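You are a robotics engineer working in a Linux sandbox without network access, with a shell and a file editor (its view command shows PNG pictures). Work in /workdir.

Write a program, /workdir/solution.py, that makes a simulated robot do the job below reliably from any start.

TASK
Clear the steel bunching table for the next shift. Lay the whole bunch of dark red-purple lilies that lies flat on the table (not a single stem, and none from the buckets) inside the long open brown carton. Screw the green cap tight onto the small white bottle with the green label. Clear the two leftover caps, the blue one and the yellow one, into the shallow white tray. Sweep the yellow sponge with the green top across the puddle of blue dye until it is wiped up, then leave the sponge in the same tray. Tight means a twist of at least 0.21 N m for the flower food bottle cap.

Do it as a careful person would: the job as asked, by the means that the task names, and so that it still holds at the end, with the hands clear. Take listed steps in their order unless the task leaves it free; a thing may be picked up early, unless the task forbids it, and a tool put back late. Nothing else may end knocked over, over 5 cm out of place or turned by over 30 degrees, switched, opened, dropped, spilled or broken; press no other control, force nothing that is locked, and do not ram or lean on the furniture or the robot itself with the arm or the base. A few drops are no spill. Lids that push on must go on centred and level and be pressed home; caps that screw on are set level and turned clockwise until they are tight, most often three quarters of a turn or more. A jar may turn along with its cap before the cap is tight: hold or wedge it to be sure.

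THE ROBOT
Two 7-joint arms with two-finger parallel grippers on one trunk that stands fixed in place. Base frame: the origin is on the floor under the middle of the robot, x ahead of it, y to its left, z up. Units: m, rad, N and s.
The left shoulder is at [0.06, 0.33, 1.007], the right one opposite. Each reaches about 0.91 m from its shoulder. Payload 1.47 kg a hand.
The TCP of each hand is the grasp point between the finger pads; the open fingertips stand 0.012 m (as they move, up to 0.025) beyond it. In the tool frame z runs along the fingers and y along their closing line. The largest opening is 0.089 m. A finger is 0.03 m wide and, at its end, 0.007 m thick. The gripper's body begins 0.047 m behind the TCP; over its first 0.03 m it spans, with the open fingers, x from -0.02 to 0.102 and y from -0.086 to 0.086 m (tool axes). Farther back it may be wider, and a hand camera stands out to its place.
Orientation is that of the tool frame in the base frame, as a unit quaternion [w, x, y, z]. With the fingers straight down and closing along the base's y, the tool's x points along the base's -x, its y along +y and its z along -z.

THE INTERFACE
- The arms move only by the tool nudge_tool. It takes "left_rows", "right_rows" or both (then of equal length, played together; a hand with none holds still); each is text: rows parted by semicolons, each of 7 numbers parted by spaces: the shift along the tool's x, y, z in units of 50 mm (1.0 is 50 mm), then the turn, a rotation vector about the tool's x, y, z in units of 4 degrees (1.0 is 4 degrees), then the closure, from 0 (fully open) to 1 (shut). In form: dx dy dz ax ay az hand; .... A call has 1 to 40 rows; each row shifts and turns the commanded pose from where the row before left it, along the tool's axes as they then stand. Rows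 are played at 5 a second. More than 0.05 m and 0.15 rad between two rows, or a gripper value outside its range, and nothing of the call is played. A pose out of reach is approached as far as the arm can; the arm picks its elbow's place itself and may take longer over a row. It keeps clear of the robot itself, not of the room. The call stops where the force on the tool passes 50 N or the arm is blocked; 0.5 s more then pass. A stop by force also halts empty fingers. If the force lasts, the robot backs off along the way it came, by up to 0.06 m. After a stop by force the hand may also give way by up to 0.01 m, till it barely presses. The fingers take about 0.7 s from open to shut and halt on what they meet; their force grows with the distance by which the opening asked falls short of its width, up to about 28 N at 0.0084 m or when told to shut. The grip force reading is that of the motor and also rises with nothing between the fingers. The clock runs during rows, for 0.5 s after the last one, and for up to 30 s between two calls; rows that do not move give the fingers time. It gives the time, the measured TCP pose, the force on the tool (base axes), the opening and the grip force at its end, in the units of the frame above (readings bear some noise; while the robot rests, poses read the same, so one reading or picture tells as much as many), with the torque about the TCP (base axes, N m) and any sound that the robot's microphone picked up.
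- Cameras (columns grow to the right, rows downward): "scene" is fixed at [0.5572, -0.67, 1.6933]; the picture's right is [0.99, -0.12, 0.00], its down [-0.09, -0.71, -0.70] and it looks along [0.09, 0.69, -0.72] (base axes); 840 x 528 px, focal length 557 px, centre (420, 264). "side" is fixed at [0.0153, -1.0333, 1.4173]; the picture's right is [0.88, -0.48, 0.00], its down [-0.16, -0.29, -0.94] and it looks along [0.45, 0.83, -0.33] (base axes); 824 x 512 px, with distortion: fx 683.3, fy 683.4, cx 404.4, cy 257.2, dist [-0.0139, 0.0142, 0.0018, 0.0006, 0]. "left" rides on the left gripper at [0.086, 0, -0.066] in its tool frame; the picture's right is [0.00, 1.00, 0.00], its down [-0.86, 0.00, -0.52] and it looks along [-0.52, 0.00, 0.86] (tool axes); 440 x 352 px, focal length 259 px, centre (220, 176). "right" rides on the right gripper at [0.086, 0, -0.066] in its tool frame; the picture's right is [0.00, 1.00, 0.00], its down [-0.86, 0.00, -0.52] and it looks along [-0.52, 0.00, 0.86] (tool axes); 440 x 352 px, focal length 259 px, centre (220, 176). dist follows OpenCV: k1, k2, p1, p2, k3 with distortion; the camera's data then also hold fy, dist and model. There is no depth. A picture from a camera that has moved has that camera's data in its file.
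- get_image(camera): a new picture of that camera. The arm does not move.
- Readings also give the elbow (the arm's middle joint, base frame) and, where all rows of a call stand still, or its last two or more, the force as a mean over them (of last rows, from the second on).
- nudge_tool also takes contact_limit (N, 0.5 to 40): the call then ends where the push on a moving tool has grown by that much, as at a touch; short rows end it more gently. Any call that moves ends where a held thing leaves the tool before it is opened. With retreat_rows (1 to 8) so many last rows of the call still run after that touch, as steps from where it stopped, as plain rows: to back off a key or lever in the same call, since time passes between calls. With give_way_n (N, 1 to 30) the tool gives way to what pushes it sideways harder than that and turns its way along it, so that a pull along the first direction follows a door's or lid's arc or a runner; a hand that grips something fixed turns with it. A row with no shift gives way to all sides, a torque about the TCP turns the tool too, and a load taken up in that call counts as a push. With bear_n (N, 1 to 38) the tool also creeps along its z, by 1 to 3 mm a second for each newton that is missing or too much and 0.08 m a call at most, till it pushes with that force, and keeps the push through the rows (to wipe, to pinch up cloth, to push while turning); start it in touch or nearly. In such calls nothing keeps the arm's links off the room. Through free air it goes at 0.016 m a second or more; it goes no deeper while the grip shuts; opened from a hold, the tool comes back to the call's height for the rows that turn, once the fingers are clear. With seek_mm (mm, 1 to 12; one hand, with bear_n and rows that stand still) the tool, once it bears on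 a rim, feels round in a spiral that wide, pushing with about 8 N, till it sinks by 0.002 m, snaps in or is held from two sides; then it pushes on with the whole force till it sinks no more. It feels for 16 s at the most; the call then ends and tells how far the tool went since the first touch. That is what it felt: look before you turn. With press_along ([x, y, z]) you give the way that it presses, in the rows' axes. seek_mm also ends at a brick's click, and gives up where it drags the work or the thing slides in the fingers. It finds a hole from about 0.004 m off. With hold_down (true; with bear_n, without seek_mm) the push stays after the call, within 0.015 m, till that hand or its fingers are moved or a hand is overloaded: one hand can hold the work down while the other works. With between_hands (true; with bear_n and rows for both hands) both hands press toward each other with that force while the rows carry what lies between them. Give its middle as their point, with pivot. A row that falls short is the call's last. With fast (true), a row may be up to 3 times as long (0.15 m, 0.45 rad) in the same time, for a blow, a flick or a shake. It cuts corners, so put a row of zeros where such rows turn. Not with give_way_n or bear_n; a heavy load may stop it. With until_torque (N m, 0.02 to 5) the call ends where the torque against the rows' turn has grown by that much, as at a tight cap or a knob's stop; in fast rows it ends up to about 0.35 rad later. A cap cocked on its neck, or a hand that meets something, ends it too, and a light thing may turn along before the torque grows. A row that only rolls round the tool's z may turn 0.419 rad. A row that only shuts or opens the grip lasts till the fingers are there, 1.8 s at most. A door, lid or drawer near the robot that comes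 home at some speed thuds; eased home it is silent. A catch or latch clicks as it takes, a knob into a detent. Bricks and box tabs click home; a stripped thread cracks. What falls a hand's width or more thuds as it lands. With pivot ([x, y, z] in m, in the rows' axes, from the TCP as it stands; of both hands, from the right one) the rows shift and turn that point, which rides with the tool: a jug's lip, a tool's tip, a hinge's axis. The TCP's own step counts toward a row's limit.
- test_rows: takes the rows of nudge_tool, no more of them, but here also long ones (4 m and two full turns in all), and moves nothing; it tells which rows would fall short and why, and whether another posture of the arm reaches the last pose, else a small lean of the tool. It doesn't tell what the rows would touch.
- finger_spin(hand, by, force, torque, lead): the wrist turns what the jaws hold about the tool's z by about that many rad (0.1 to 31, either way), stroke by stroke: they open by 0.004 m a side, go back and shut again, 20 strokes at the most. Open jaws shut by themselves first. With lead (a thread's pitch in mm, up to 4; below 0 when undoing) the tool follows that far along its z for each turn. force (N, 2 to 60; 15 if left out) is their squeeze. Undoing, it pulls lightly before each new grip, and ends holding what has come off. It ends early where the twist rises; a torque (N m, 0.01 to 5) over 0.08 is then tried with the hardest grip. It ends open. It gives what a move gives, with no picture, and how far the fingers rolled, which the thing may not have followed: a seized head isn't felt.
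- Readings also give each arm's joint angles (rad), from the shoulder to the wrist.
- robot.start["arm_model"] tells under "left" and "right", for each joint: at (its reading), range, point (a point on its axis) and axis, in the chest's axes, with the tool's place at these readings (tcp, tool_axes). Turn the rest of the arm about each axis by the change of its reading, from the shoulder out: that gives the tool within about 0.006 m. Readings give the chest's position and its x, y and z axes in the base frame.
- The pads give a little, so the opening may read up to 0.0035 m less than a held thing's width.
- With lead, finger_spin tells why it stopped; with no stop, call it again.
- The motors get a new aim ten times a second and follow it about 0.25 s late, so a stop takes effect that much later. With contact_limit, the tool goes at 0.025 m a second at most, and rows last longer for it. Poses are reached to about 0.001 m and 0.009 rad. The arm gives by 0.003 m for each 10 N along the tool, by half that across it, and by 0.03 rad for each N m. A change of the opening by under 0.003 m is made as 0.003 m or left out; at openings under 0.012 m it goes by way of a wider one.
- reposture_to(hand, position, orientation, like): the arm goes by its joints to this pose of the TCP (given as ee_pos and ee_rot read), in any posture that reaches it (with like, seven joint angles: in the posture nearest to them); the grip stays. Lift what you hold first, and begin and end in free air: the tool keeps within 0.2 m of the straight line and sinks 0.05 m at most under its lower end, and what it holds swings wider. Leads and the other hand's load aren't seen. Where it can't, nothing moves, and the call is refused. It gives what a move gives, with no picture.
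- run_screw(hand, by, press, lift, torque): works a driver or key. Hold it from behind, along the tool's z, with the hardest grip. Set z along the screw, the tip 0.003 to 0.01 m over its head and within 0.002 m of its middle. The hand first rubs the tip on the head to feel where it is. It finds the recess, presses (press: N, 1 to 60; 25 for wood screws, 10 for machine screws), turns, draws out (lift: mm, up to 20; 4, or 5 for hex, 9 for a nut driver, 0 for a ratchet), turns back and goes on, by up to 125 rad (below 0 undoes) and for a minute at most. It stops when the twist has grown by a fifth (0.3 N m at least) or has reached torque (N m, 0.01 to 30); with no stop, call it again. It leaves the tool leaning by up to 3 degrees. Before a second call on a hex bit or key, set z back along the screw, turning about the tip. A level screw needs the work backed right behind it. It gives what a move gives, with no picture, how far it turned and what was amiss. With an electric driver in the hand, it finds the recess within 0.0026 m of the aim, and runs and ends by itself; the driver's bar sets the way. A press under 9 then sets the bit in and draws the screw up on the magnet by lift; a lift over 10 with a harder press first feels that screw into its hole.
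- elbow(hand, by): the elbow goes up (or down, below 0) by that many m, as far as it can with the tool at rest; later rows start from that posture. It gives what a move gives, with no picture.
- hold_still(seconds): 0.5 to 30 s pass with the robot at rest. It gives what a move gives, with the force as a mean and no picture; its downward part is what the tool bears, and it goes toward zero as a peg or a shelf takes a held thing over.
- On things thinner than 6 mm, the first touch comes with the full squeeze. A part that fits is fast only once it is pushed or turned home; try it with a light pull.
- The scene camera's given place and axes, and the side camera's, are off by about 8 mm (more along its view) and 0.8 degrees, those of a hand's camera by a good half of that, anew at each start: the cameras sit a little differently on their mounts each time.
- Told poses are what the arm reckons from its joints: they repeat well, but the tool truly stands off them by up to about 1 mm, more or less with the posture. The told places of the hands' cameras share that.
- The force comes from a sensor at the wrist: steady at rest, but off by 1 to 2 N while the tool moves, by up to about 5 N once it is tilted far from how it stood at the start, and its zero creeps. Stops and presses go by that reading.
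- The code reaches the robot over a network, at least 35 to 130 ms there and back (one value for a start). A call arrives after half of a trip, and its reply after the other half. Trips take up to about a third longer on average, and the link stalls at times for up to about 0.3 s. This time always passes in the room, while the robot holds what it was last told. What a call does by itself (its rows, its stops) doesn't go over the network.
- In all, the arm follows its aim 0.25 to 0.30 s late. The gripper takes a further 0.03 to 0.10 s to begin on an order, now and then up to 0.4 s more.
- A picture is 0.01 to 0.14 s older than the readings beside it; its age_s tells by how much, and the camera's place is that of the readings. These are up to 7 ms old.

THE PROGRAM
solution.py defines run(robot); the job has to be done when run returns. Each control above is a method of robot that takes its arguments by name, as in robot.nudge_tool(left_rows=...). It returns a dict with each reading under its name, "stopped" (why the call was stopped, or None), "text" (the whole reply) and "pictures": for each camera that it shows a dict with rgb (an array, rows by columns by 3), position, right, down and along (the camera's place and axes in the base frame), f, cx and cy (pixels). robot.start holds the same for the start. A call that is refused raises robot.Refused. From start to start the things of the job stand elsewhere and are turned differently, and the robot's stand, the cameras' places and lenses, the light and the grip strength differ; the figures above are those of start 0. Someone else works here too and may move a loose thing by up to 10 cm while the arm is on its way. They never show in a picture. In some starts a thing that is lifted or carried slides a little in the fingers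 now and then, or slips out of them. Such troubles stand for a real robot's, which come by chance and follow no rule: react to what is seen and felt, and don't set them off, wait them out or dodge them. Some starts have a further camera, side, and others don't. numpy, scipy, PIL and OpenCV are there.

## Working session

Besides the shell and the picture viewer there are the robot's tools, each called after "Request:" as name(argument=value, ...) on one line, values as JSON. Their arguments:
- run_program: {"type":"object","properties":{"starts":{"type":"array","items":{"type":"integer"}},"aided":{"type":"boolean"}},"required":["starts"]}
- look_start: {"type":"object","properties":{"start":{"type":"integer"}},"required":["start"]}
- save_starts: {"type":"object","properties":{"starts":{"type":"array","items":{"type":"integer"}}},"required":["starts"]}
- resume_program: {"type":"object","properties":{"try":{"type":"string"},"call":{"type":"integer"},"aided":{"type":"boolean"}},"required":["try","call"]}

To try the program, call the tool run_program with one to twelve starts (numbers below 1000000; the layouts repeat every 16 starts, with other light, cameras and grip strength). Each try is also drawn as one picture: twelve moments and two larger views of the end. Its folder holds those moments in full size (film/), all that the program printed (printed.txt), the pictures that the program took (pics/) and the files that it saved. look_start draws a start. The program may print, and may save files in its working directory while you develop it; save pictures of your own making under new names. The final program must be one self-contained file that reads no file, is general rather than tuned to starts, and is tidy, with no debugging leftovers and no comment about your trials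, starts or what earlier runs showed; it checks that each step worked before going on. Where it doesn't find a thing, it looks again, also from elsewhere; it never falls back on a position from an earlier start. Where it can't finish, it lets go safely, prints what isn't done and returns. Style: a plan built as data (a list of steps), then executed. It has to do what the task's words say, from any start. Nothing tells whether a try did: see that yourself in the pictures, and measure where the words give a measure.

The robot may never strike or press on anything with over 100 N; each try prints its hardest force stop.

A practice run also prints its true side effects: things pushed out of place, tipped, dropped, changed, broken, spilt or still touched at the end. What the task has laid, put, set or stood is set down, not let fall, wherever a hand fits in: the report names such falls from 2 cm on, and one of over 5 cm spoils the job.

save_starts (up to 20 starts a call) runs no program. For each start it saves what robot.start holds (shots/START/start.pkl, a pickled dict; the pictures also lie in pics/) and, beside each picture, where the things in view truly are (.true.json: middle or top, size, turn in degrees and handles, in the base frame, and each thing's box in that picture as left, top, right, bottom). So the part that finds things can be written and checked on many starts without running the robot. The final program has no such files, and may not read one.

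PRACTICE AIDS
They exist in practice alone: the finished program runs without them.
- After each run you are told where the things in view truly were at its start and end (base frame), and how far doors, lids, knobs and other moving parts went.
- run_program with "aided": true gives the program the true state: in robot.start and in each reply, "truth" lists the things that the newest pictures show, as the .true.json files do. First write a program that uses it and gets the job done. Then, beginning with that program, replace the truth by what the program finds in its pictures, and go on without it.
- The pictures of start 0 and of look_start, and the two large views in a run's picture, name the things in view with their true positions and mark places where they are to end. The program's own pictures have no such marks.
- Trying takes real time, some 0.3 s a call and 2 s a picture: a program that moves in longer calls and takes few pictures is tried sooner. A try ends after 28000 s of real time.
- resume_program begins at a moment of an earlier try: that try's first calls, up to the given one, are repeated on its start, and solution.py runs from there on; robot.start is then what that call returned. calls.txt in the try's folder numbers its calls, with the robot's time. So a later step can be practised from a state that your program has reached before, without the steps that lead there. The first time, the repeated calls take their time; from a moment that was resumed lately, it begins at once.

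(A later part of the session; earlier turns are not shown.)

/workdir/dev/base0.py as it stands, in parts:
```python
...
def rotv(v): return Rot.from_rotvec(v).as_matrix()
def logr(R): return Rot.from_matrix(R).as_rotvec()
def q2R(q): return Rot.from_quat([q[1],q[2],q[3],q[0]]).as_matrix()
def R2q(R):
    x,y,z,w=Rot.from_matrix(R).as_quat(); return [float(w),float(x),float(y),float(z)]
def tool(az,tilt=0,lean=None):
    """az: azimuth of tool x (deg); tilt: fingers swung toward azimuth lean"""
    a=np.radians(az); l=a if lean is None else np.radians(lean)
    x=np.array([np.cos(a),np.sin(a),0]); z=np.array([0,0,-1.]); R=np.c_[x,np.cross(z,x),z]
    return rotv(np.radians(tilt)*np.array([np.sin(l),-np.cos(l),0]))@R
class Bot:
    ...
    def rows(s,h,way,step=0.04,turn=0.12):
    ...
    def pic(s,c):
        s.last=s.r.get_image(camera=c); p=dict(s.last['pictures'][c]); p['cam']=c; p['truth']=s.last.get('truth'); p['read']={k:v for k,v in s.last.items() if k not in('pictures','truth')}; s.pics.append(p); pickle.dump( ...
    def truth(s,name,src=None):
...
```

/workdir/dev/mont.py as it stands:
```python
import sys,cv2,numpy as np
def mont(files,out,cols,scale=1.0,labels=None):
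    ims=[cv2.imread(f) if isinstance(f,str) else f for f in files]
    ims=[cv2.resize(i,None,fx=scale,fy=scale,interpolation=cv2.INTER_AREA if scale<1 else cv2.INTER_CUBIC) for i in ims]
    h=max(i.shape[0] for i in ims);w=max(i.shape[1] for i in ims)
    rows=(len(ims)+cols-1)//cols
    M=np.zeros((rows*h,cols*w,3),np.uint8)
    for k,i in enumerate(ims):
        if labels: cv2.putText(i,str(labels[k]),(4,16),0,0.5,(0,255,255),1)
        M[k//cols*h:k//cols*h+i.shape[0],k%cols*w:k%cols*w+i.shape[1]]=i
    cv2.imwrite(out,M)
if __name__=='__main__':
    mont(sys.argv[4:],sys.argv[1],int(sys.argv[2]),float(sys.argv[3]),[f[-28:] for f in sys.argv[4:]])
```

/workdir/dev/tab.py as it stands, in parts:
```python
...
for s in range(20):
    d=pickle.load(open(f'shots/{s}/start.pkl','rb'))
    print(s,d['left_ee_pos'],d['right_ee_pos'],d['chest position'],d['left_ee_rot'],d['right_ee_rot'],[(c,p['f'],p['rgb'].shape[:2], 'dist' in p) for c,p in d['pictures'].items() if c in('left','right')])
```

Request:
run_program(starts=[0], aided=true)

```text
start 0: the program crashed; ended at 8 s after 3 calls; force stops 0; side effects: sponge was laid on the spill, not wiped over it; picture: runs/002_start0/film.png
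truly, at the start (base frame, m): alstroemeria bunch middle [0.549, 0.473, 0.9], turned -88.0 degrees; open bouquet carton middle [0.85, 0.0, 0.922], turned -90.0 degrees; flower food bottle middle [0.634, -0.089, 0.944], turned -45.0 degrees; blue dye bottle cap middle [0.67, 0.24, 0.868], turned -90.0 degrees; ornament tray middle [0.58, -0.26, 0.877], turned 0.0 degrees; buffer bottle cap middle [0.67, 0.14, 0.868], turned -90.0 degrees; sponge middle [0.517, -0.089, 0.876]
truly, at the end (base frame, m): alstroemeria bunch middle [0.549, 0.473, 0.9], turned -88.0 degrees; open bouquet carton middle [0.85, 0.0, 0.922], turned -90.0 degrees; flower food bottle middle [0.634, -0.089, 0.944], turned -45.0 degrees; blue dye bottle cap middle [0.67, 0.24, 0.868], turned -90.0 degrees; ornament tray middle [0.58, -0.26, 0.877], turned 0.0 degrees; buffer bottle cap middle [0.67, 0.14, 0.868], turned -90.0 degrees; sponge middle [0.517, -0.089, 0.876]; daisy bunch middle [0.72, -0.449, 1.137], turned 135.0 degrees; flower food bottle cap middle [0.66, 0.04, 0.868], turned -90.0 degrees; daisy bunch middle [0.879, -0.45, 1.137], turned 45.0 degrees
  0.4 -0.7] [ 0.002  -0.0002  0.0003] right t 2.0 p [0.4005, -0.2996, 1.2193] F [0.2, 0.2, 0.2] M [-0.03, 0.03, 0.0] w 0.0888 0.0 q [0.476, -0.346, -0.276, 1.63, -0.093, 1.841, -2.775]  
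t: 2.0
left_ee_pos: [0.3482, 0.1771, 1.2137]
left_ee_rot: [0.0, 0.001, 1.0, 0.001]
left_ft_force: [-0.1, 0.1, 0.1]
left_moment: [-0.01, -0.03, 0.0]
left_grip_width: 0.0888
left_finger_force: 0.0
left_joint angles: [1.487, -0.531, -0.607, 1.681, -0.311, 1.895, -2.299]
left_elbow: [0.0808, 0.4429, 1.2821]
right_ee_pos: [0.4005, -0.2996, 1.2193]
right_ee_rot: [0.0, 0.087, 0.996, 0.001]
right_ft_force: [0.2, 0.2, 0.2]
right_moment: [-0.03, 0.03, 0.0]
right_grip_width: 0.0888
right_finger_force: 0.0
right_joint angles: [0.476, -0.346, -0.276, 1.63, -0.093, 1.841, -2.775]
right_elbow: [0.0208, -0.366, 1.3002]
right joints allow a turn about the tool's z of: [6.109, -0.349]
chest position: [0.0001, 0.0001, 1.0071]
chest axes: [[1.0, 0.0, 0.0], [0.0, 1.0, -0.0001], [0.0, 0.0001, 1.0]] dict_keys(['stopped', 'text', 't', 'left_ee_pos', 'left_ee_rot', 'left_ft_force', 'left_moment', 'left_grip_width', 'left_finger_force', 'left_joint angles', 'left_elbow', 'right_ee_pos', 'right_ee_rot', 'right_ft_force', 'right_moment', 'right_grip_width', 'right_finger_force', 'right_joint angles', 'right_elbow', "right joints allow a turn about the tool's z of", 'chest position', 'chest axes', 'truth', 'pictures']) [] 3.048452615737915
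go err [ 0.2 -0.7 -0.3] [-0.0019  0.0007 -0.0005] right t 7.6 p [0.5002, -0.2207, 1.1997] F [0.7, 0.1, -0.4] M [-0.02, 0.06, -0.01] w 0.0888 0.0 q [-0.143, -0.473, 0.335, 2.004, 0.054, 1.054, 0.185]  
Traceback (most recent call last):
  File "solution.py", line 53, in run
    b.go('left',[0.40,0.35,1.22],tool(-170))
    ~~~~^^^^^^^^^^^^^^^^^^^^^^^^^^^^^^^^^^^^
  File "solution.py", line 36, in go
    s.play(h,s.rows(h,[(p,R)],step,turn),**k); s.show(h,'go err %s %s'%((s.pose(h)[0]-p)*1000, '' if R is None else logr(s.pose(h)[1]@R.T)))
             ~~~~~~^^^^^^^^^^^^^^^^^^^^^
  File "solution.py", line 19, in rows
    p,R=s.pose(h); out=[]
        ~~~~~~^^^
  File "solution.py", line 17, in pose
    def pose(s,h): return np.array(s.last[h+'_ee_pos']),q2R(s.last[h+'_ee_rot'])
                                   ~~~~~~^^^^^^^^^^^^^
KeyError: 'left_ee_pos'
```

```bash
cd /workdir; sed -i "s/s.last=s.r.get_image(camera=c); p=/s.last={**s.last,**s.r.get_image(camera=c)}; p=/" dev/base0.py; sed -i "/print(robot.start\['truth'\])/d; /b.last.keys()/d" dev/e1.py; cat dev/base0.py dev/e1.py > solution.py
```

```text
(no output)
```

Request:
run_program(starts=[0], aided=true)

```text
start 0: the program ran to its end; ended at 88 s after 56 calls; force stops 0; side effects: sponge was laid on the spill, not wiped over it; picture: runs/003_start0/film.png
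truly, at the start (base frame, m): alstroemeria bunch middle [0.549, 0.473, 0.9], turned -88.0 degrees; open bouquet carton middle [0.85, 0.0, 0.922], turned -90.0 degrees; flower food bottle middle [0.634, -0.089, 0.944], turned -45.0 degrees; blue dye bottle cap middle [0.67, 0.24, 0.868], turned -90.0 degrees; ornament tray middle [0.58, -0.26, 0.877], turned 0.0 degrees; buffer bottle cap middle [0.67, 0.14, 0.868], turned -90.0 degrees; sponge middle [0.517, -0.089, 0.876]
truly, at the end (base frame, m): alstroemeria bunch middle [0.548, 0.473, 0.9], turned -88.0 degrees; open bouquet carton middle [0.85, 0.0, 0.922], turned -90.0 degrees; flower food bottle middle [0.634, -0.089, 0.944], turned -45.0 degrees; blue dye bottle cap middle [0.67, 0.24, 0.868], turned -90.0 degrees; ornament tray middle [0.58, -0.26, 0.877], turned 0.0 degrees; buffer bottle cap middle [0.67, 0.14, 0.868], turned -90.0 degrees; sponge middle [0.517, -0.089, 0.876]; chrysanthemum bunch middle [0.721, 0.601, 1.137], turned 135.0 degrees; chrysanthemum bunch middle [0.721, 0.442, 1.137], turned -135.0 degrees; flower bucket middle [0.8, 0.521, 1.01], turned -90.0 degrees; daisy bunch middle [0.72, -0.449, 1.137], turned 135.0 degrees; chrysanthemum bunch middle [0.88, 0.601, 1.137], turned 45.0 degrees; flower food bottle cap middle [0.66, 0.04, 0.868], turned -90.0 degrees; chrysanthemum bunch middle [0.88, 0.442, 1.137], turned -45.0 degrees; daisy bunch middle [0.879, -0.45, 1.137], turned 45.0 degrees
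ort by 0.01 m and 0.0 rad; no clear posture reaches the last pose from here)', 'left hand would fall short': 'row 30 (row 30: the arm is stretched; short by 0.01 m and 0.0 rad; no clear posture reaches the last pose from here)', 'truth': [{'name': 'alstroemeria bunch', 'centre': [0.548, 0.473, 0.9], 'size': [0.545, 0.116, 0.116], 'yaw': -88.0, 'tilt': 6, 'foot_top_z': [0.816, 0.985]}, {'name': 'open bouquet carton', 'centre': [0.85, 0.0, 0.922], 'size': [0.66, 0.22, 0.125], 'yaw': -90.0, 'tilt': 0, 'foot_top_z': [0.86, 0.985]}, {'name': 'flower food bottle', 'centre': [0.634, -0.089, 0.944], 'size': [0.068, 0.068, 0.168], 'yaw': -45.0, 'tilt': 0, 'foot_top_z': [0.86, 1.028]}, {'name': 'blue dye bottle cap', 'centre': [0.67, 0.24, 0.868], 'size': [0.038, 0.038, 0.016], 'yaw': -90.0, 'tilt': 0, 'foot_top_z': [0.86, 0.876]}, {'name': 'ornament tray', 'centre': [0.58, -0.26, 0.877], 'size': [0.22, 0.16, 0.035], 'yaw': 0.0, 'tilt': 0, 'foot_top_z': [0.86, 0.895]}, {'name': 'buffer bottle cap', 'centre': [0.67, 0.14, 0.868], 'size': [0.038, 0.038, 0.016], 'yaw': -90.0, 'tilt': 0, 'foot_top_z': [0.86, 0.876]}, {'name': 'sponge', 'centre': [0.517, -0.089, 0.876], 'corners': [[0.568, -0.071, 0.863], [0.48, -0.049, 0.863], [0.466, -0.108, 0.863], [0.553, -0.129, 0.877]], 'top_z': 0.892}, {'name': 'chrysanthemum bunch', 'centre': [0.721, 0.601, 1.137], 'size': [0.545, 0.116, 0.116], 'yaw': 135.0, 'tilt': 83, 'foot_top_z': [0.86, 1.415]}, {'name': 'chrysanthemum bunch', 'centre': [0.721, 0.442, 1.137], 'size': [0.545, 0.116, 0.116], 'yaw': -135.0, 'tilt': 83, 'foot_top_z': [0.86, 1.415]}, {'name': 'flower bucket', 'centre': [0.8, 0.521, 1.01], 'size': [0.224, 0.224, 0.3], 'yaw': -90.0, 'tilt': 0, 'foot_top_z': [0.86, 1.16]}, {'name': 'daisy bunch', 'centre': [0.72, -0.449, 1.137], 'size':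 [0.545, 0.116, 0.116], 'yaw': 135.0, 'tilt': 83, 'foot_top_z': [0.86, 1.415]}, {'name': 'chrysanthemum bunch', 'centre': [0.88, 0.601, 1.137], 'size': [0.545, 0.116, 0.116], 'yaw': 45.0, 'tilt': 83, 'foot_top_z': [0.86, 1.415]}, {'name': 'flower food bottle cap', 'centre': [0.66, 0.04, 0.868], 'size': [0.038, 0.038, 0.016], 'yaw': -90.0, 'tilt': 0, 'foot_top_z': [0.86, 0.876]}, {'name': 'chrysanthemum bunch', 'centre': [0.88, 0.442, 1.137], 'size': [0.545, 0.116, 0.116], 'yaw': -45.0, 'tilt': 83, 'foot_top_z': [0.86, 1.415]}, {'name': 'daisy bunch', 'centre': [0.879, -0.45, 1.137], 'size': [0.545, 0.116, 0.116], 'yaw': 45.0, 'tilt': 83, 'foot_top_z': [0.86, 1.415]}], 'pictures': {}}
```

```bash
cd /workdir; ls runs/003_start0 runs/003_start0/pics; cut -c1-260 runs/003_start0/printed.txt | grep -v '^\(left_\|right\|chest\|t:\)' | head -70; python3 dev/mont.py out/a.png 4 1 runs/003_start0/pics/*left.png runs/003_start0/pics/*right.png
```

```text
runs/003_start0:
calls.txt
film
film.png
pics
pics.pkl
printed.txt
solution.py

runs/003_start0/pics:
000_left.json
000_left.png
000_right.json
000_right.png
000_scene.json
000_scene.png
000_side.json
000_side.png
004_right.json
004_right.png
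008_left.json
008_left.png
010_left.json
010_left.png
012_right.json
012_right.png
013_scene.json
013_scene.png
014_side.json
014_side.png
019_left.json
019_left.png
021_left.json
021_left.png
034_left.json
034_left.png
038_side.json
038_side.png
048_side.json
048_side.png
051_side.json
051_side.png
060_side.json
060_side.png
063_side.json
063_side.png
go err [ 0.5  0.4 -0.7] [ 0.002  -0.0002  0.0003] right t 2.0 p [0.4005, -0.2996, 1.2193] F [0.2, 0.2, 0.2] M [-0.03, 0.03, 0.0] w 0.0888 0.0 q [0.476, -0.346, -0.276, 1.63, -0.093, 1.841, -2.775]  
go err [ 0.2 -0.7 -0.3] [-0.0019  0.0007 -0.0005] right t 7.6 p [0.5002, -0.2207, 1.1997] F [0.7, 0.1, -0.4] M [-0.02, 0.06, -0.01] w 0.0888 0.0 q [-0.143, -0.473, 0.335, 2.004, 0.054, 1.054, 0.185]  
go err [ 0.1 -0.1 -0.1] [-0.002  -0.0002 -0.0063] left t 9.3 p [0.4001, 0.3499, 1.2199] F [-0.2, 0.0, 0.3] M [-0.02, -0.03, -0.01] w 0.0888 0.1 q [1.361, -0.658, -0.777, 1.595, -0.489, 1.998, -2.491]  
go err [-0.5  0.8 -0.8] [-0.0027  0.0026  0.0096] left t 15.0 p [0.4995, 0.4008, 1.1992] F [-0.5, 0.7, -0.2] M [-0.09, -0.07, -0.07] w 0.0888 0.2 q [0.419, -0.543, -0.438, 2.03, -0.241, 1.072, 0.044]  
go err [-0.8  0.3  0.7] [ 0.0007  0.0002 -0.0019] left t 17.9 p [0.6192, 0.1503, 1.2007] F [-0.4, 0.9, -0.1] M [-0.1, -0.07, -0.11] w 0.0888 0.2 q [0.485, -0.08, -0.096, 1.745, -0.34, 0.843, 0.531]  
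go err [ 0.5  0.4 -1. ] [0.     0.0066 0.    ] right t 19.5 p [0.6205, -0.1496, 1.199] F [0.6, 0.0, -0.7] M [-0.01, -0.02, 0.01] w 0.0888 0.0 q [-0.204, -0.086, 0.559, 1.742, -0.253, 0.834, 0.476]  
grip left t 21.6 p [0.619, 0.1492, 1.1998] F [-0.5, 1.0, 0.0] M [-0.12, -0.06, -0.12] w 0.0699 0.1 q [0.485, -0.079, -0.094, 1.747, -0.342, 0.841, 0.534]  
go err [1.2 1.2 0.5] [ 0.0015 -0.0042 -0.0038] left t 25.0 p [0.5012, 0.4012, 1.1505] F [0.1, 0.1, -0.1] M [0.0, 0.01, -0.01] w 0.0699 0.0 q [0.408, -0.082, -0.532, 1.592, -0.044, 1.618, -1.663]  
go err [-0.4 -0.1 -0.8] [-0.0014  0.0014 -0.001 ] left t 26.7 p [0.5466, 0.5229, 1.0442] F [0.0, 0.1, -0.1] M [-0.01, -0.01, -0.01] w 0.0699 0.0 q [0.307, 0.204, -0.766, 1.632, 0.143, 1.365, -2.018]  
go err [-0.4 -0.6  0.4] [ 0.0014 -0.0014 -0.001 ] left t 28.2 p [0.5466, 0.5224, 0.9454] F [0.0, 0.0, 0.2] M [0.0, -0.01, 0.0] w 0.0699 0.0 q [0.284, 0.255, -0.724, 1.859, 0.187, 1.098, -2.047]  
go err [ 0.2  0.6 -0.1] [-0.      0.0028  0.0075] left t 30.8 p [0.5472, 0.5236, 0.8979] F [0.0, 0.0, 0.0] M [0.0, -0.01, 0.01] w 0.0699 0.1 q [0.255, 0.318, -0.691, 1.925, 0.241, 0.984, -2.077]  
still left t 32.3 p [0.5473, 0.5235, 0.8983] F [0.0, -0.1, 0.1] M [0.01, -0.01, 0.01] w 0.0699 0.0 q [0.255, 0.318, -0.693, 1.925, 0.241, 0.983, -2.077]  
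grip left t 33.5 p [0.5473, 0.5235, 0.8983] F [0.0, 0.0, 0.0] M [0.01, -0.01, 0.0] w 0.05 0.1 q [0.255, 0.318, -0.693, 1.925, 0.241, 0.983, -2.077]  
grip left t 34.5 p [0.5473, 0.5235, 0.8983] F [-0.1, -0.1, 0.0] M [0.02, -0.02, 0.0] w 0.04 0.0 q [0.255, 0.318, -0.693, 1.925, 0.241, 0.983, -2.077]  
grip left t 35.6 p [0.5473, 0.5236, 0.8983] F [-0.1, 0.0, 0.1] M [0.0, -0.02, 0.0] w 0.0348 0.1 q [0.255, 0.318, -0.693, 1.925, 0.241, 0.983, -2.077]  
grip left t 36.6 p [0.5473, 0.5236, 0.8983] F [0.0, 0.1, -0.1] M [-0.01, 0.0, 0.0] w 0.03 0.0 q [0.255, 0.318, -0.693, 1.925, 0.241, 0.983, -2.077]  
grip left t 37.4 p [0.5473, 0.5235, 0.8983] F [0.0, 0.0, 0.2] M [-0.01, -0.01, -0.07] w 0.0278 3.9 q [0.255, 0.318, -0.691, 1.925, 0.239, 0.983, -2.077]  
grip left t 38.4 p [0.5473, 0.5235, 0.8984] F [-0.5, -0.1, 0.3] M [-0.05, -0.01, -0.11] w 0.0266 14.6 q [0.255, 0.318, -0.691, 1.925, 0.239, 0.983, -2.08]  
grip left t 39.4 p [0.5472, 0.5235, 0.8984] F [-0.7, -0.2, 0.3] M [-0.01, -0.05, -0.02] w 0.0263 26.3 q [0.255, 0.316, -0.691, 1.927, 0.239, 0.983, -2.08]  
grip left t 40.2 p [0.5472, 0.5235, 0.8984] F [-0.7, -0.1, 0.1] M [0.0, -0.05, -0.02] w 0.0263 26.3 q [0.255, 0.316, -0.691, 1.927, 0.239, 0.983, -2.082]  
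go err [-0.1 -0.3  0.4] [0.     0.     0.0019] left t 41.7 p [0.5469, 0.5227, 0.9354] F [-0.1, -0.1, -2.7] M [0.1, -0.02, -0.01] w 0.0263 26.4 q [0.262, 0.264, -0.7, 1.876, 0.192, 1.072, -2.049]  
still left t 43.3 p [0.547, 0.5228, 0.9353] F [0.0, 0.2, -2.9] M [0.07, -0.01, -0.01] w 0.0263 26.7 q [0.262, 0.264, -0.7, 1.874, 0.194, 1.072, -2.049]  
{'name': 'alstroemeria bunch', 'centre': [0.549, 0.472, 0.937], 'size': [0.545, 0.116, 0.116], 'yaw': -88.0, 'tilt': 6, 'foot_top_z': [0.853, 1.022]}
go err [-0.4  0.6  0.5] [0.     0.     0.0019] left t 44.8 p [0.5466, 0.5236, 0.8985] F [0.5, 0.1, -1.4] M [0.16, 0.02, -0.01] w 0.0263 26.9 q [0.281, 0.321, -0.721, 1.929, 0.253, 0.983, -2.091]  
grip left t 46.0 p [0.5469, 0.5238, 0.8982] F [0.0, 0.1, 0.1] M [-0.01, 0.0, -0.01] w 0.0696 0.1 q [0.281, 0.321, -0.721, 1.93, 0.253, 0.979, -2.091]  
go err [ 0.1 -1.1 -0.6] [-0.0043  0.0013 -0.001 ] left t 47.0 p [0.5449, 0.5919, 0.8904] F [-0.4, -0.5, -0.1] M [0.05, -0.06, 0.0] w 0.0696 0.2 q [0.112, 0.433, -0.696, 1.812, 0.325, 1.016, -2.25]  
still left t 48.6 p [0.5445, 0.5926, 0.8906] F [0.0, 0.1, -0.1] M [-0.01, -0.01, 0.0] w 0.0696 0.2 q [0.112, 0.433, -0.698, 1.81, 0.323, 1.018, -2.248]  
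grip left t 49.8 p [0.5444, 0.5926, 0.8906] F [-0.6, -0.1, 0.2] M [-0.05, -0.07, -0.02] w 0.0263 27.3 q [0.112, 0.433, -0.698, 1.81, 0.323, 1.018, -2.248]  
go err [ 0.6 -0.3 -0.1] [-0.0015  0.0042  0.0019] left t 51.2 p [0.5454, 0.5927, 0.9279] F [0.0, -0.1, -2.9] M [0.3, 0.0, 0.0] w 0.0263 27.7 q [0.115, 0.389, -0.709, 1.754, 0.279, 1.107, -2.218]  
still left t 52.8 p [0.5455, 0.5927, 0.9278] F [-0.1, 0.0, -3.0] M [0.29, 0.0, 0.0] w 0.0263 28.1 q [0.115, 0.389, -0.709, 1.754, 0.279, 1.105, -2.218]  
{'name': 'alstroemeria bunch', 'centre': [0.55, 0.473, 0.937], 'size': [0.545, 0.116, 0.116], 'yaw': -88.0, 'tilt': 6, 'foot_top_z': [0.853, 1.022]}
still left t 63.4 p [0.5456, 0.5927, 0.9278] F [-0.1, 0.0, -3.0] M [0.29, -0.02, 0.0] w 0.0263 28.0 q [0.115, 0.389, -0.709, 1.754, 0.279, 1.105, -2.218]  
{'name': 'alstroemeria bunch', 'centre': [0.55, 0.473, 0.937], 'size': [0.545, 0.116, 0.116], 'yaw': -88.0, 'tilt': 5, 'foot_top_z': [0.853, 1.021]}
go err [-0.6  0.2  0.1] [-0.0028 -0.0029 -0.0066] left t 65.1 p [0.5442, 0.5932, 0.8911] F [0.0, 0.1, -2.8] M [0.27, -0.01, 0.0] w 0.0263 27.7 q [0.127, 0.436, -0.719, 1.812, 0.339, 1.018, -2.271]  
grip left t 66.3 p [0.544, 0.5934, 0.8911] F [0.0, 0.1, 0.0] M [-0.01, -0.01, 0.0] w 0.0696 0.0 q [0.131, 0.435, -0.721, 1.817, 0.337, 1.011, -2.26]  
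go err [ 1.05 -1.3  -0.5 ] [-0.0001  0.0057 -0.0052] left t 67.3 p [0.5434, 0.6617, 0.8885] F [0.5, -0.4, 0.0] M [0.04, 0.06, 0.0] w 0.0696 0.1 q [-0.054, 0.564, -0.681, 1.635, 0.387, 1.086, -2.384]  
still left t 68.9 p [0.5431, 0.6628, 0.8884] F [0.1, 0.0, -0.1] M [-0.01, 0.01, 0.0] w 0.0696 0.1 q [-0.052, 0.564, -0.682, 1.637, 0.386, 1.082, -2.382]  
grip left t 70.1 p [0.5431, 0.6627, 0.8885] F [0.1, 0.4, -0.1] M [-0.09, -0.01, -0.1] w 0.0263 27.5 q [-0.052, 0.564, -0.682, 1.637, 0.386, 1.082, -2.384]  
go err [0.45 0.9  0.7 ] [-0.0014  0.0014  0.0047] left t 71.5 p [0.5428, 0.6639, 0.9267] F [0.1, 0.2, -3.1] M [0.45, 0.02, -0.01] w 0.0263 28.6 q [-0.059, 0.522, -0.693, 1.58, 0.353, 1.171, -2.356]  
still left t 73.1 p [0.543, 0.6637, 0.9266] F [-0.1, 0.2, -2.9] M [0.45, 0.0, -0.01] w 0.0263 28.0 q [-0.058, 0.522, -0.693, 1.581, 0.353, 1.169, -2.356]  
{'name': 'alstroemeria bunch', 'centre': [0.55, 0.475, 0.938], 'size': [0.545, 0.116, 0.116], 'yaw': -88.0, 'tilt': 5, 'foot_top_z': [0.855, 1.021]}
still left t 83.8 p [0.543, 0.6637, 0.9266] F [-0.1, 0.2, -2.9] M [0.45, -0.01, -0.01] w 0.0263 28.2 q [-0.058, 0.522, -0.693, 1.581, 0.353, 1.169, -2.356]  
{'name': 'alstroemeria bunch', 'centre': [0.55, 0.475, 0.937], 'size': [0.545, 0.116, 0.116], 'yaw': -88.0, 'tilt': 5, 'foot_top_z': [0.855, 1.019]}
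go err [-0.35 -1.1   0.4 ] [-0.0084 -0.003  -0.0066] left t 85.5 p [0.542, 0.6619, 0.8894] F [0.1, -0.2, -2.7] M [0.49, 0.01, 0.0] w 0.0263 27.9 q [-0.054, 0.557, -0.684, 1.642, 0.398, 1.086, -2.395]  
grip left t 86.8 p [0.5413, 0.6621, 0.8884] F [0.1, 0.1, -0.1] M [-0.02, 0.01, 0.0] w 0.0696 0.0 q [-0.054, 0.557, -0.684, 1.648, 0.394, 1.08, -2.395]  
go err [ 0.05 -1.2  -0.2 ] [-0.      0.0028  0.0019] left t 88.4 p [0.5424, 0.6618, 1.0858] F [0.2, -0.3, -0.8] M [0.04, 0.01, 0.0] w 0.0696 0.0 q [-0.138, 0.504, -0.719, 1.131, 0.323, 1.616, -2.313]  
{'stopped': None, 'text': 'left hand would fall short: row 30 (row 30: the arm is stretched; short by 0.01 m and 0.0 rad; no clear posture reaches the last pose from here)', 'left hand would fall short': 'row 30 (row 30: the arm is stretched; short by 0.01 m a
```

View /workdir/out/a.png

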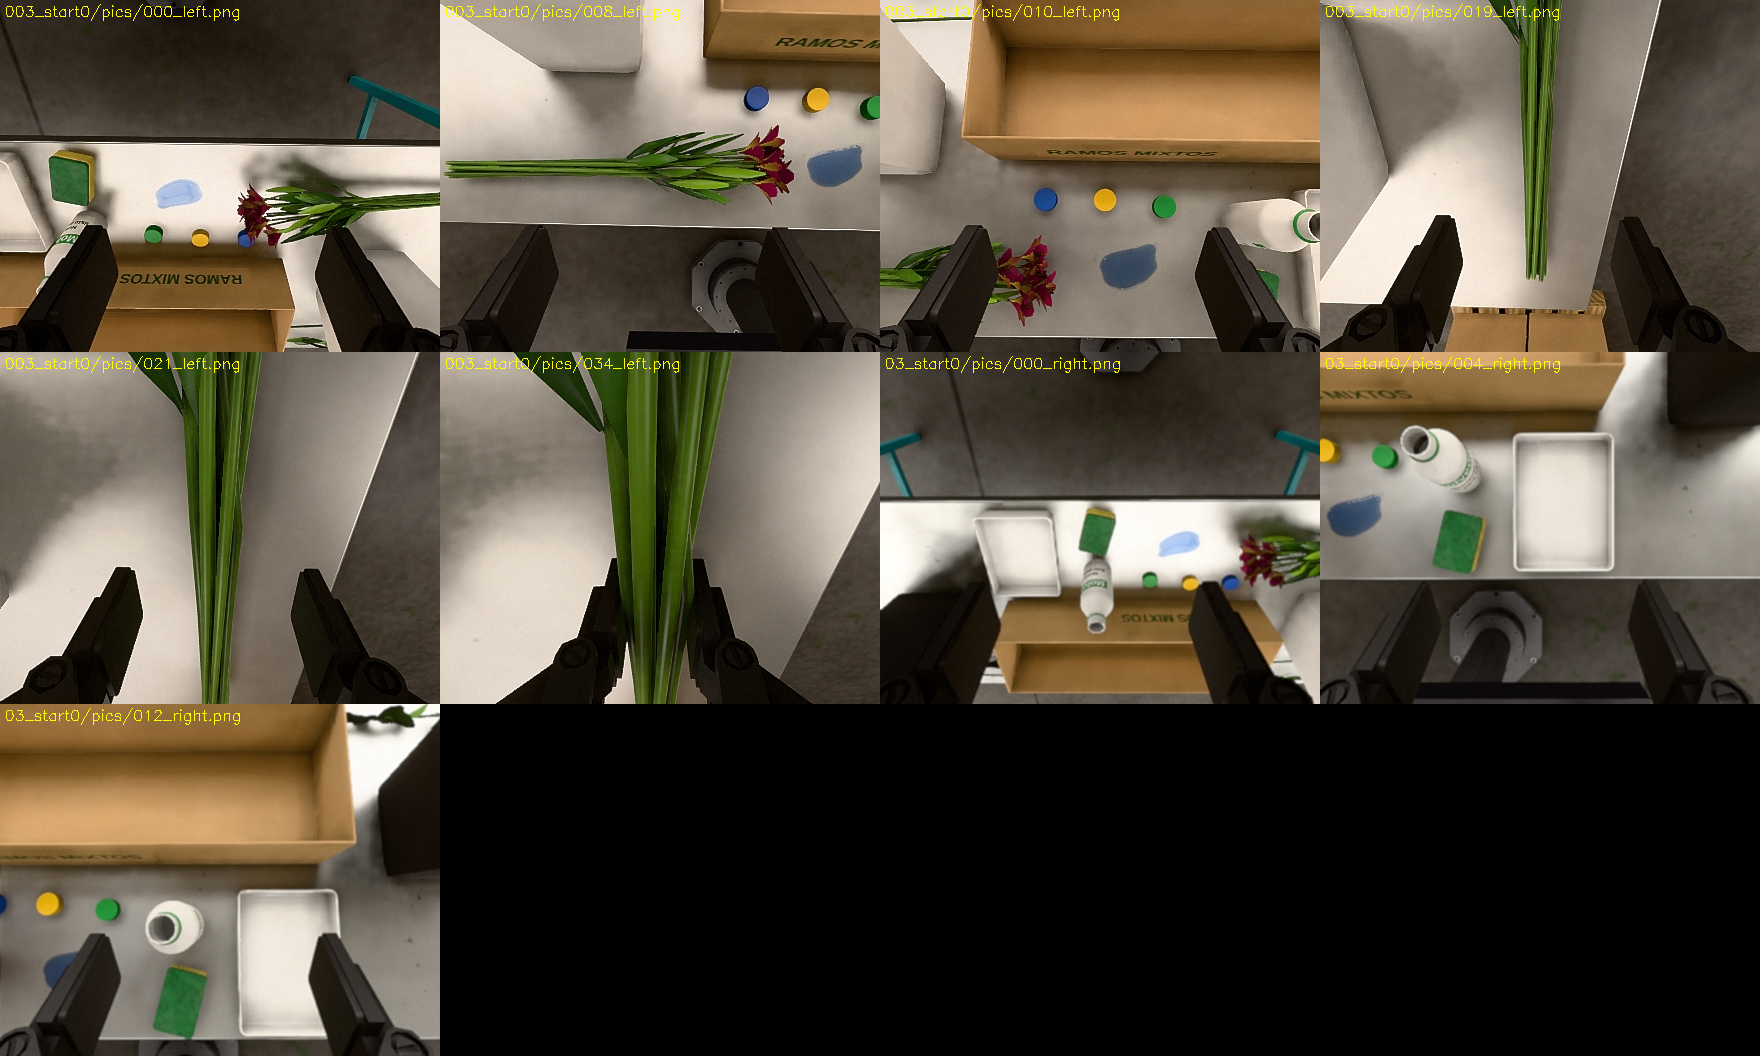

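```bash
cd /workdir; cat > dev/grip_geom.py <<'E'
import sys; sys.path.insert(0,'dev')
from base0 import *
from mont import mont
def proj(p,P):
    d=P-p['position']; z=d@p['along']; x=d@p['right']/z; y=d@p['down']/z
    if 'dist' in p:
        k1,k2,p1,p2,k3=p['dist']; r=x*x+y*y; s=1+k1*r+k2*r*r
        x,y=x*s+2*p1*x*y+p2*(r+2*x*x),y*s+p1*(r+2*y*y)+2*p2*x*y
    return np.stack([p['cx']+p['f']*x,p['cy']+p.get('fy',p['f'])*y],-1)
res=[]
for s in range(20):
    d=pickle.load(open(f'shots/{s}/start.pkl','rb'))
    for c in('scene','side'):
        p=d['pictures'][c]
        for h in('left','right'):
            t=np.array(d[h+'_ee_pos']); v=t+[0,0,.1]-p['position']; n=np.linalg.norm(v); v/=n
            uv=proj(p,t+[0,0,0.2])
            if uv[1]>0: res.append((s,c,h,v.round(2),round(n,2)))
for r in sorted(res,key=lambda r:-abs(r[3][1]))[:8]: print(r)
for r in sorted(res,key=lambda r:-abs(r[3][0]))[:5]: print(r)
def rect(s,c,h,ax,off=0):
    d=pickle.load(open(f'shots/{s}/start.pkl','rb')); p=d['pictures'][c]; t=np.array(d[h+'_ee_pos']);R=q2R(d[h+'_ee_rot'])
    a,z=np.meshgrid(np.arange(-.14,.14,.0005),np.arange(-.32,.04,.0005))
    P=t+a[...,None]*R[:,ax]+z[...,None]*R[:,2]+off*R[:,1-ax]; uv=proj(p,P).astype(np.float32)
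    im=cv2.remap((255*(p['rgb'][...,::-1]/255.)**.55).astype(np.uint8),uv[...,0],uv[...,1],cv2.INTER_CUBIC)
    for k in np.arange(-.12,.13,.04):
        x=int((k+.14)/.0005); im[::4,x]=(0,0,255); cv2.putText(im,'%d'%round(k*1000),(x,712),0,.4,(0,255,255))
    for k in np.arange(-.28,.03,.04):
        y=int((k+.32)/.0005); im[y,::4]=(0,0,255); cv2.putText(im,'%d'%round(k*1000),(0,y),0,.4,(0,255,255))
    return im
A=[r for r in sorted(res,key=lambda r:-abs(r[3][1])) if (r[3][1]>0)==(r[2]=='right')][:2]; B=sorted(res,key=lambda r:-abs(r[3][0]))[:1]
mont([rect(*r[:3],0) for r in A]+[rect(*r[:3],1,-0.05) for r in B],'out/a.png',3)
E
python3 dev/grip_geom.py
```

```text
(6, 'side', 'right', array([ 0.13, -0.99, -0.11]), np.float64(1.56))
(6, 'side', 'left', array([ 0.15, -0.98, -0.11]), np.float64(1.32))
(5, 'side', 'right', array([ 0.18, -0.97, -0.18]), np.float64(1.55))
(0, 'side', 'left', array([ 0.26,  0.96, -0.08]), np.float64(1.26))
(5, 'side', 'left', array([ 0.21, -0.96, -0.2 ]), np.float64(1.22))
(19, 'side', 'left', array([0.32, 0.95, 0.04]), np.float64(1.22))
(1, 'scene', 'right', array([ 0.22, -0.94, -0.28]), np.float64(1.14))
(2, 'side', 'left', array([0.36, 0.93, 0.02]), np.float64(1.31))
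(5, 'scene', 'right', array([-0.74,  0.51, -0.44]), np.float64(0.9))
(3, 'scene', 'right', array([-0.68,  0.35, -0.64]), np.float64(0.85))
(11, 'scene', 'right', array([-0.67,  0.42, -0.62]), np.float64(0.9))
(4, 'scene', 'right', array([-0.59,  0.31, -0.74]), np.float64(0.82))
(19, 'scene', 'right', array([-0.58,  0.41, -0.71]), np.float64(1.24))
```

View /workdir/out/a.png

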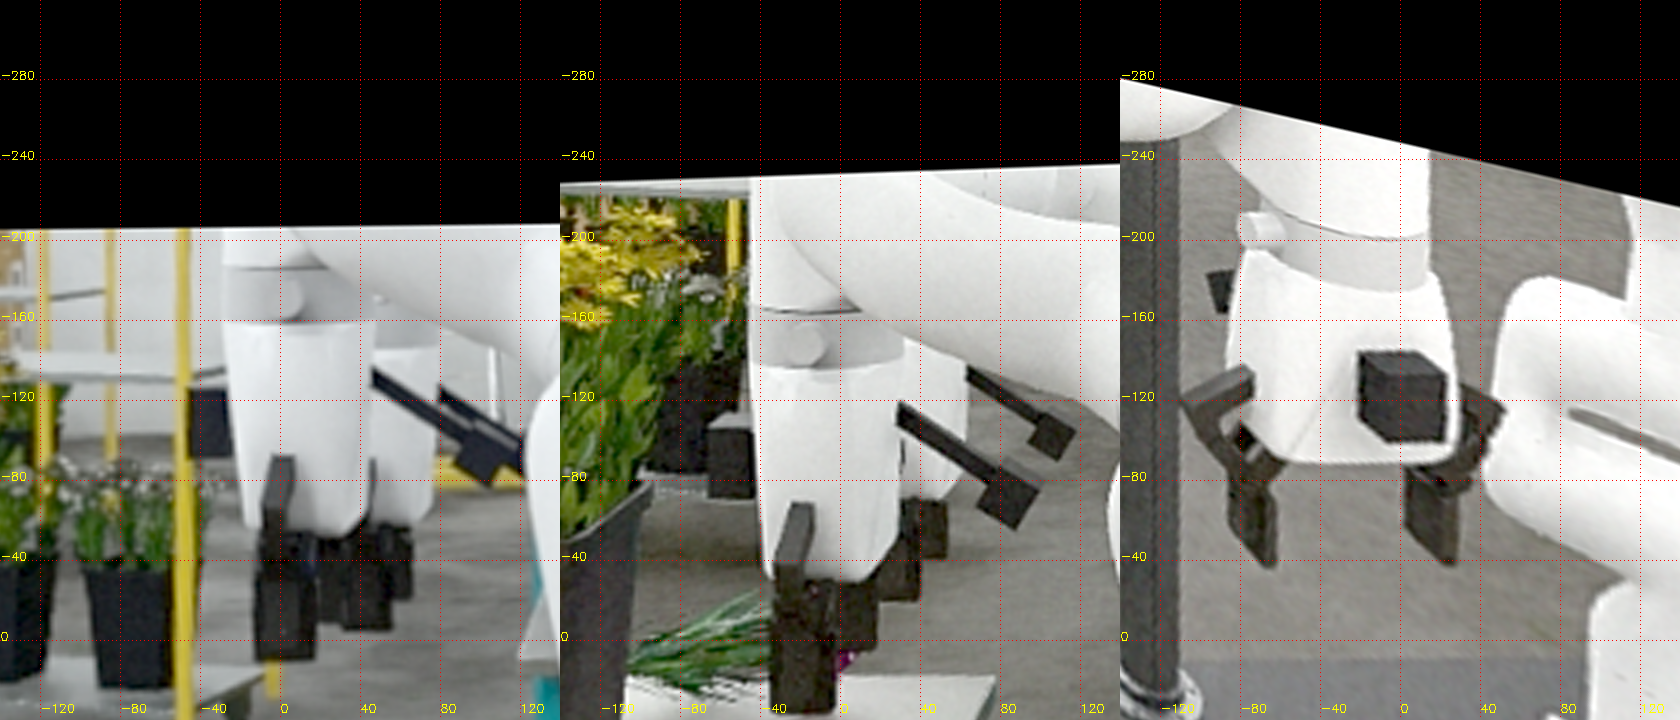

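```bash
cd /workdir; cat > dev/kin.py <<'E'
import sys; sys.path.insert(0,'dev')
from base0 import *
D=pickle.load(open('shots/0/start.pkl','rb'))
def fk(h,q):
    m=D['arm_model'][h]; R=np.eye(3); t=np.array([0,0,1.007]); P=[];A=[]
    for i in range(7):
        p=np.array(m['point'][i]); a=np.array(m['axis'][i]); P.append(R@p+t); A.append(R@a)
        Ri=rotv(a/np.linalg.norm(a)*(q[i]-m['at'][i])); t=t+R@(p-Ri@p); R=R@Ri
    return R@m['tcp']+t,R@np.array(m['tool_axes']).T,np.array(P),np.array(A)
def ik(h,q,p,R,n=30):
    q=np.array(q,float); rg=np.array(D['arm_model'][h]['range'])
    for i in range(n):
        t,Rt,P,A=fk(h,q); e=np.r_[p-t,0.3*logr(R@Rt.T)]
        if np.linalg.norm(e)<1e-4: break
        J=np.r_[np.cross(A,t-P).T,0.3*A.T]; dq=J.T@np.linalg.solve(J@J.T+1e-4*np.eye(6),e)
        q=np.clip(q+dq*min(1,.3/abs(dq).max()),rg[:,0],rg[:,1])
    return q,np.linalg.norm(e)
def tip(w): return -0.030+np.sqrt(0.055**2-(w/2-0.009)**2)
def balls(w):
    t=tip(w);B=[]
    for s in(-1,1):
        y=w/2
        B+=[(x,s*(y+.004),t-.004,.004) for x in(-.012,0,.012)]+[(x,s*(y+.005),t-.02,.005) for x in(-.011,0,.011)]+[(x,s*(y+.008),t-.036,.008) for x in(-.008,.008)]
        B+=[(0,s*(y+.014),t-.05,.015),(0,s*(y+.026),t-.061,.015),(0,s*(y+.061)/2,(t-.152)/2,.016),(0,s*.028,-.067,.022),(0,s*.025,-.09,.028),(0,s*.018,-.115,.033),(0,s*.008,-.14,.038),(0,s*.012,-.165,.038),(-.042,s*.008,-.095,.016),(-.042,s*.008,-.11,.016)]
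    B+=[(0,0,-.067,.022),(0,0,-.2,.04),(0,0,-.24,.045),(.092,0,-.076,.019),(.07,0,-.098,.012),(.05,0,-.117,.012)]
    return np.array(B)
def stretch(S,p,z):
    d=p-0.247*z-S; a=d@z; return np.hypot(a,np.linalg.norm(d-a*z)-0.076)
def sdbox(P,c,h):
    q=abs(P-c)-h; return np.linalg.norm(np.maximum(q,0),axis=-1)+np.minimum(q.max(-1),0)
E
cat > dev/t1.py <<'E'
from kin import *
from scipy.optimize import minimize
S=np.array([.06,.33,1.007])
R=tool(-88,35,-15)
for x in(.86,.87,.88,.89): print(x,stretch(S,np.array([x,.1,.89]),R[:,2]))
class R0: start={'left_ee_pos':[0.5424, 0.6618, 1.0858],'left_ee_rot':R2q(tool(-88)),'left_grip_width':.07,'right_grip_width':.07}
print(len(Bot(R0).rows('left',[([0.55,0.1,1.1],tool(-88)),([0.8,0.1,1.05],tool(-88,35,-15)),([0.86,0.1,0.89],None),([0.87,0.1,0.89],None),([0.88,0.1,0.89],None),([0.89,0.1,0.89],None)])))
B=balls(.04)
for cx,cy in((.85,0),(.85,-.05),(.9,0),(.9,-.05),(.9,-.1)):
  for d in(.03,.12,.19):
   for ext,reach in((.0,.64),(.012,.645)):
    def pose(v):
        x,z,tilt,lean,yaw=v; zz=tool(0,tilt*100,lean*100)[:,2]; a=np.array([np.sin(yaw),-np.cos(yaw),.1]); xx=a-(a@zz)*zz; xx/=np.linalg.norm(xx)
        return np.array([x,cy+.035+d,z])-ext*zz,np.c_[xx,np.cross(zz,xx),zz]
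    def con(v):
        p,R=pose(v); P=p+B[:,:3]@R.T
        hx=v[0]+np.sin(v[4])*(d+.26); ex=v[0]-np.sin(v[4])*(.27-d)
        return np.r_[reach-stretch(S,p,R[:,2]),sdbox(P,np.array([cx-.108,cy,.9]),np.array([.002,.33,.085]))-B[:,3]-.005,sdbox(P,np.array([cx,cy+.328,.9]),np.array([.11,.002,.085]))-B[:,3]-.005,.038-abs(hx-cx),.08-abs(ex-cx)]
    r=minimize(lambda v:v[1],[.85,1.,.35,-.15,0],constraints={'type':'ineq','fun':con},method='SLSQP')
    print(cx,cy,d,ext,r.x.round(3),'h',round(r.x[1]-(.904-.1*d),3))
print('hold')
for bot in([.607,-.097],[.731,-.189],[.678,-.034]):
  for lean in(-60,-40,-20):
    for sg in(1,-1):
        q=np.array([0.485,-0.079,-0.094,1.747,-0.342,0.841,0.534]); R1=tool(lean+180,65,lean); p1=np.r_[bot,.955]; p0=np.array([.5,.2,1.15]); pm=p1-.1*R1[:,2]+[0,0,.05]; mx=0
        for u in np.linspace(0,1,30): q,e=ik('left',q,p0+(pm-p0)*u,tool((lean+sg*180)*u,65*u,lean)); mx=max(mx,e)
        for u in np.linspace(0,1,6): q,e=ik('left',q,pm+(p1-pm)*u,R1); mx=max(mx,e)
        print(bot,lean,sg,q.round(2),round(mx,4),fk('left',q)[2][[3,4]].round(2).tolist())
E
cd /workdir; PYTHONPATH=dev python3 dev/t1.py
```

```text
Traceback (most recent call last):
  File "/workdir/dev/t1.py", line 1, in <module>
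    from kin import *
  File "/workdir/dev/kin.py", line 2, in <module>
    from base0 import *
  File "/workdir/dev/base0.py", line 1, in <module>
    import numpy as np, cv2, pickle, time
ModuleNotFoundError: No module named 'cv2'
```

```bash
cd /workdir; echo $PYTHONPATH; python3 dev/t1.py
```

```text
0.86 0.6298836695658111
0.87 0.639470810968913
0.88 0.6490689924902829
0.89 0.6586777831780096
30
0.85 0 0.03 0.0 [ 0.852  0.893  0.372 -0.442  0.126] h -0.008
0.85 0 0.03 0.012 [ 0.85   0.874  0.333 -0.464  0.132] h -0.027
0.85 0 0.12 0.0 [ 0.866  0.844  0.352 -0.435 -0.144] h -0.048
0.85 0 0.12 0.012 [ 0.856  0.814  0.339 -0.553  0.008] h -0.078
0.85 0 0.19 0.0 [ 0.857  0.821  0.253 -0.334 -0.012] h -0.064
0.85 0 0.19 0.012 [ 0.846  0.785  0.205 -0.394 -0.077] h -0.1
0.85 -0.05 0.03 0.0 [ 0.853  0.916  0.447 -0.463 -0.044] h 0.015
0.85 -0.05 0.03 0.012 [ 0.857  0.896  0.422 -0.487 -0.012] h -0.005
0.85 -0.05 0.12 0.0 [ 0.846  0.88   0.306 -0.412  0.11 ] h -0.012
0.85 -0.05 0.12 0.012 [ 0.865  0.84   0.387 -0.524 -0.14 ] h -0.052
0.85 -0.05 0.19 0.0 [ 0.867  0.837  0.313 -0.366 -0.121] h -0.048
0.85 -0.05 0.19 0.012 [ 0.858  0.809  0.257 -0.395 -0.037] h -0.076
0.9 0 0.03 0.0 [ 0.847  0.998  0.399 -0.419  0.111] h 0.097
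0.9 0 0.03 0.012 [ 0.853  0.986  0.377 -0.411  0.138] h 0.085
0.9 0 0.12 0.0 [ 0.849  0.991  0.347 -0.419  0.192] h 0.099
0.9 0 0.12 0.012 [ 0.854  0.979  0.328 -0.414  0.223] h 0.087
0.9 0 0.19 0.0 [ 0.849  0.99   0.306 -0.356  0.199] h 0.105
0.9 0 0.19 0.012 [ 0.854  0.978  0.28  -0.318  0.188] h 0.093
0.9 -0.05 0.03 0.0 [ 0.845  1.002  0.444 -0.423  0.103] h 0.101
0.9 -0.05 0.03 0.012 [ 0.852  0.991  0.422 -0.42   0.134] h 0.09
0.9 -0.05 0.12 0.0 [ 0.848  0.994  0.383 -0.446  0.188] h 0.102
0.9 -0.05 0.12 0.012 [ 0.854  0.982  0.365 -0.448  0.224] h 0.09
0.9 -0.05 0.19 0.0 [ 0.849  0.991  0.338 -0.412  0.2  ] h 0.106
0.9 -0.05 0.19 0.012 [ 0.854  0.979  0.308 -0.375  0.188] h 0.094
0.9 -0.1 0.03 0.0 [ 0.839  1.008  0.49  -0.42   0.079] h 0.107
0.9 -0.1 0.03 0.012 [ 0.839  0.995  0.437 -0.41   0.079] h 0.094
0.9 -0.1 0.12 0.0 [ 0.847  0.997  0.422 -0.455  0.18 ] h 0.105
0.9 -0.1 0.12 0.012 [ 0.853  0.985  0.4   -0.453  0.224] h 0.093
0.9 -0.1 0.19 0.0 [ 0.848  0.992  0.375 -0.452  0.201] h 0.107
0.9 -0.1 0.19 0.012 [ 0.854  0.981  0.342 -0.416  0.188] h 0.096
hold
[0.607, -0.097] -60 1 [ 0.66  0.42 -0.04  1.83  2.02  0.44  0.91] 0.0 [[0.19, 0.23, 1.25], [0.45, 0.05, 1.1]]
[0.607, -0.097] -60 -1 [ 2.96 -0.75 -2.38  1.92 -0.85 -0.36 -3.05] 0.0246 [[0.29, 0.34, 1.2], [0.48, 0.13, 0.99]]
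[0.607, -0.097] -40 1 [ 0.89  0.45 -0.22  1.72  2.82  0.17  0.4 ] 0.0001 [[0.18, 0.2, 1.25], [0.44, 0.01, 1.12]]
[0.607, -0.097] -40 -1 [ 3.05 -0.49 -2.67  2.23  0.11 -0.74 -3.05] 0.297 [[0.24, 0.32, 1.24], [0.43, 0.19, 0.98]]
[0.607, -0.097] -20 1 [-1.79 -0.65  2.55  1.97  0.69 -0.45  3.05] 0.0004 [[0.13, 0.13, 1.21], [0.36, -0.02, 0.99]]
[0.607, -0.097] -20 -1 [ 0.58  0.42  0.12  1.82 -2.14  0.39 -0.86] 0.0 [[0.2, 0.23, 1.25], [0.44, 0.03, 1.1]]
[0.731, -0.189] -60 1 [0.59 0.96 0.1  1.04 1.37 0.34 1.53] 0.0 [[0.28, 0.18, 1.13], [0.55, -0.03, 1.06]]
[0.731, -0.189] -60 -1 [-0.01  1.61  1.58  1.03 -1.55  0.43 -3.05] 0.0456 [[0.35, 0.28, 1.0], [0.6, 0.03, 0.99]]
[0.731, -0.189] -40 1 [ 0.61  0.98  0.22  1.17  0.66 -0.18  2.34] 0.0001 [[0.28, 0.16, 1.13], [0.51, -0.07, 1.01]]
[0.731, -0.189] -40 -1 [ 0.58  0.97  0.08  1.23 -0.18 -0.19 -3.05] 0.0001 [[0.28, 0.18, 1.13], [0.54, -0.02, 0.99]]
[0.731, -0.189] -20 1 [ 1.26  1.3  -1.04  1.07  1.14  0.13  3.05] 0.0098 [[0.19, 0.07, 1.06], [0.49, -0.11, 0.99]]
[0.731, -0.189] -20 -1 [ 0.75  0.96 -0.19  1.05 -1.31  0.2  -1.56] 0.0001 [[0.26, 0.15, 1.13], [0.55, -0.04, 1.06]]
[0.678, -0.034] -60 1 [ 0.51  0.5  -0.08  1.72  1.8   0.58  1.04] 0.0 [[0.23, 0.24, 1.24], [0.52, 0.11, 1.09]]
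[0.678, -0.034] -60 -1 [ 1.41  1.18 -1.45  1.81  2.38  1.33 -3.05] 0.6371 [[0.16, 0.07, 1.11], [0.5, 0.12, 1.07]]
[0.678, -0.034] -40 1 [ 0.67  0.5  -0.13  1.68  2.38  0.23  0.74] 0.0001 [[0.21, 0.22, 1.24], [0.49, 0.06, 1.11]]
[0.678, -0.034] -40 -1 [ 3.05 -0.58 -2.76  2.01 -0.29 -0.53 -3.05] 0.168 [[0.26, 0.33, 1.23], [0.5, 0.22, 0.99]]
[0.678, -0.034] -20 1 [-2.23 -0.61  2.83  1.93  0.42 -0.49  3.05] 0.0045 [[0.2, 0.18, 1.22], [0.44, 0.05, 0.99]]
[0.678, -0.034] -20 -1 [ 0.49  0.5   0.02  1.67 -2.37  0.22 -0.7 ] 0.0001 [[0.22, 0.24, 1.24], [0.51, 0.08, 1.11]]
```

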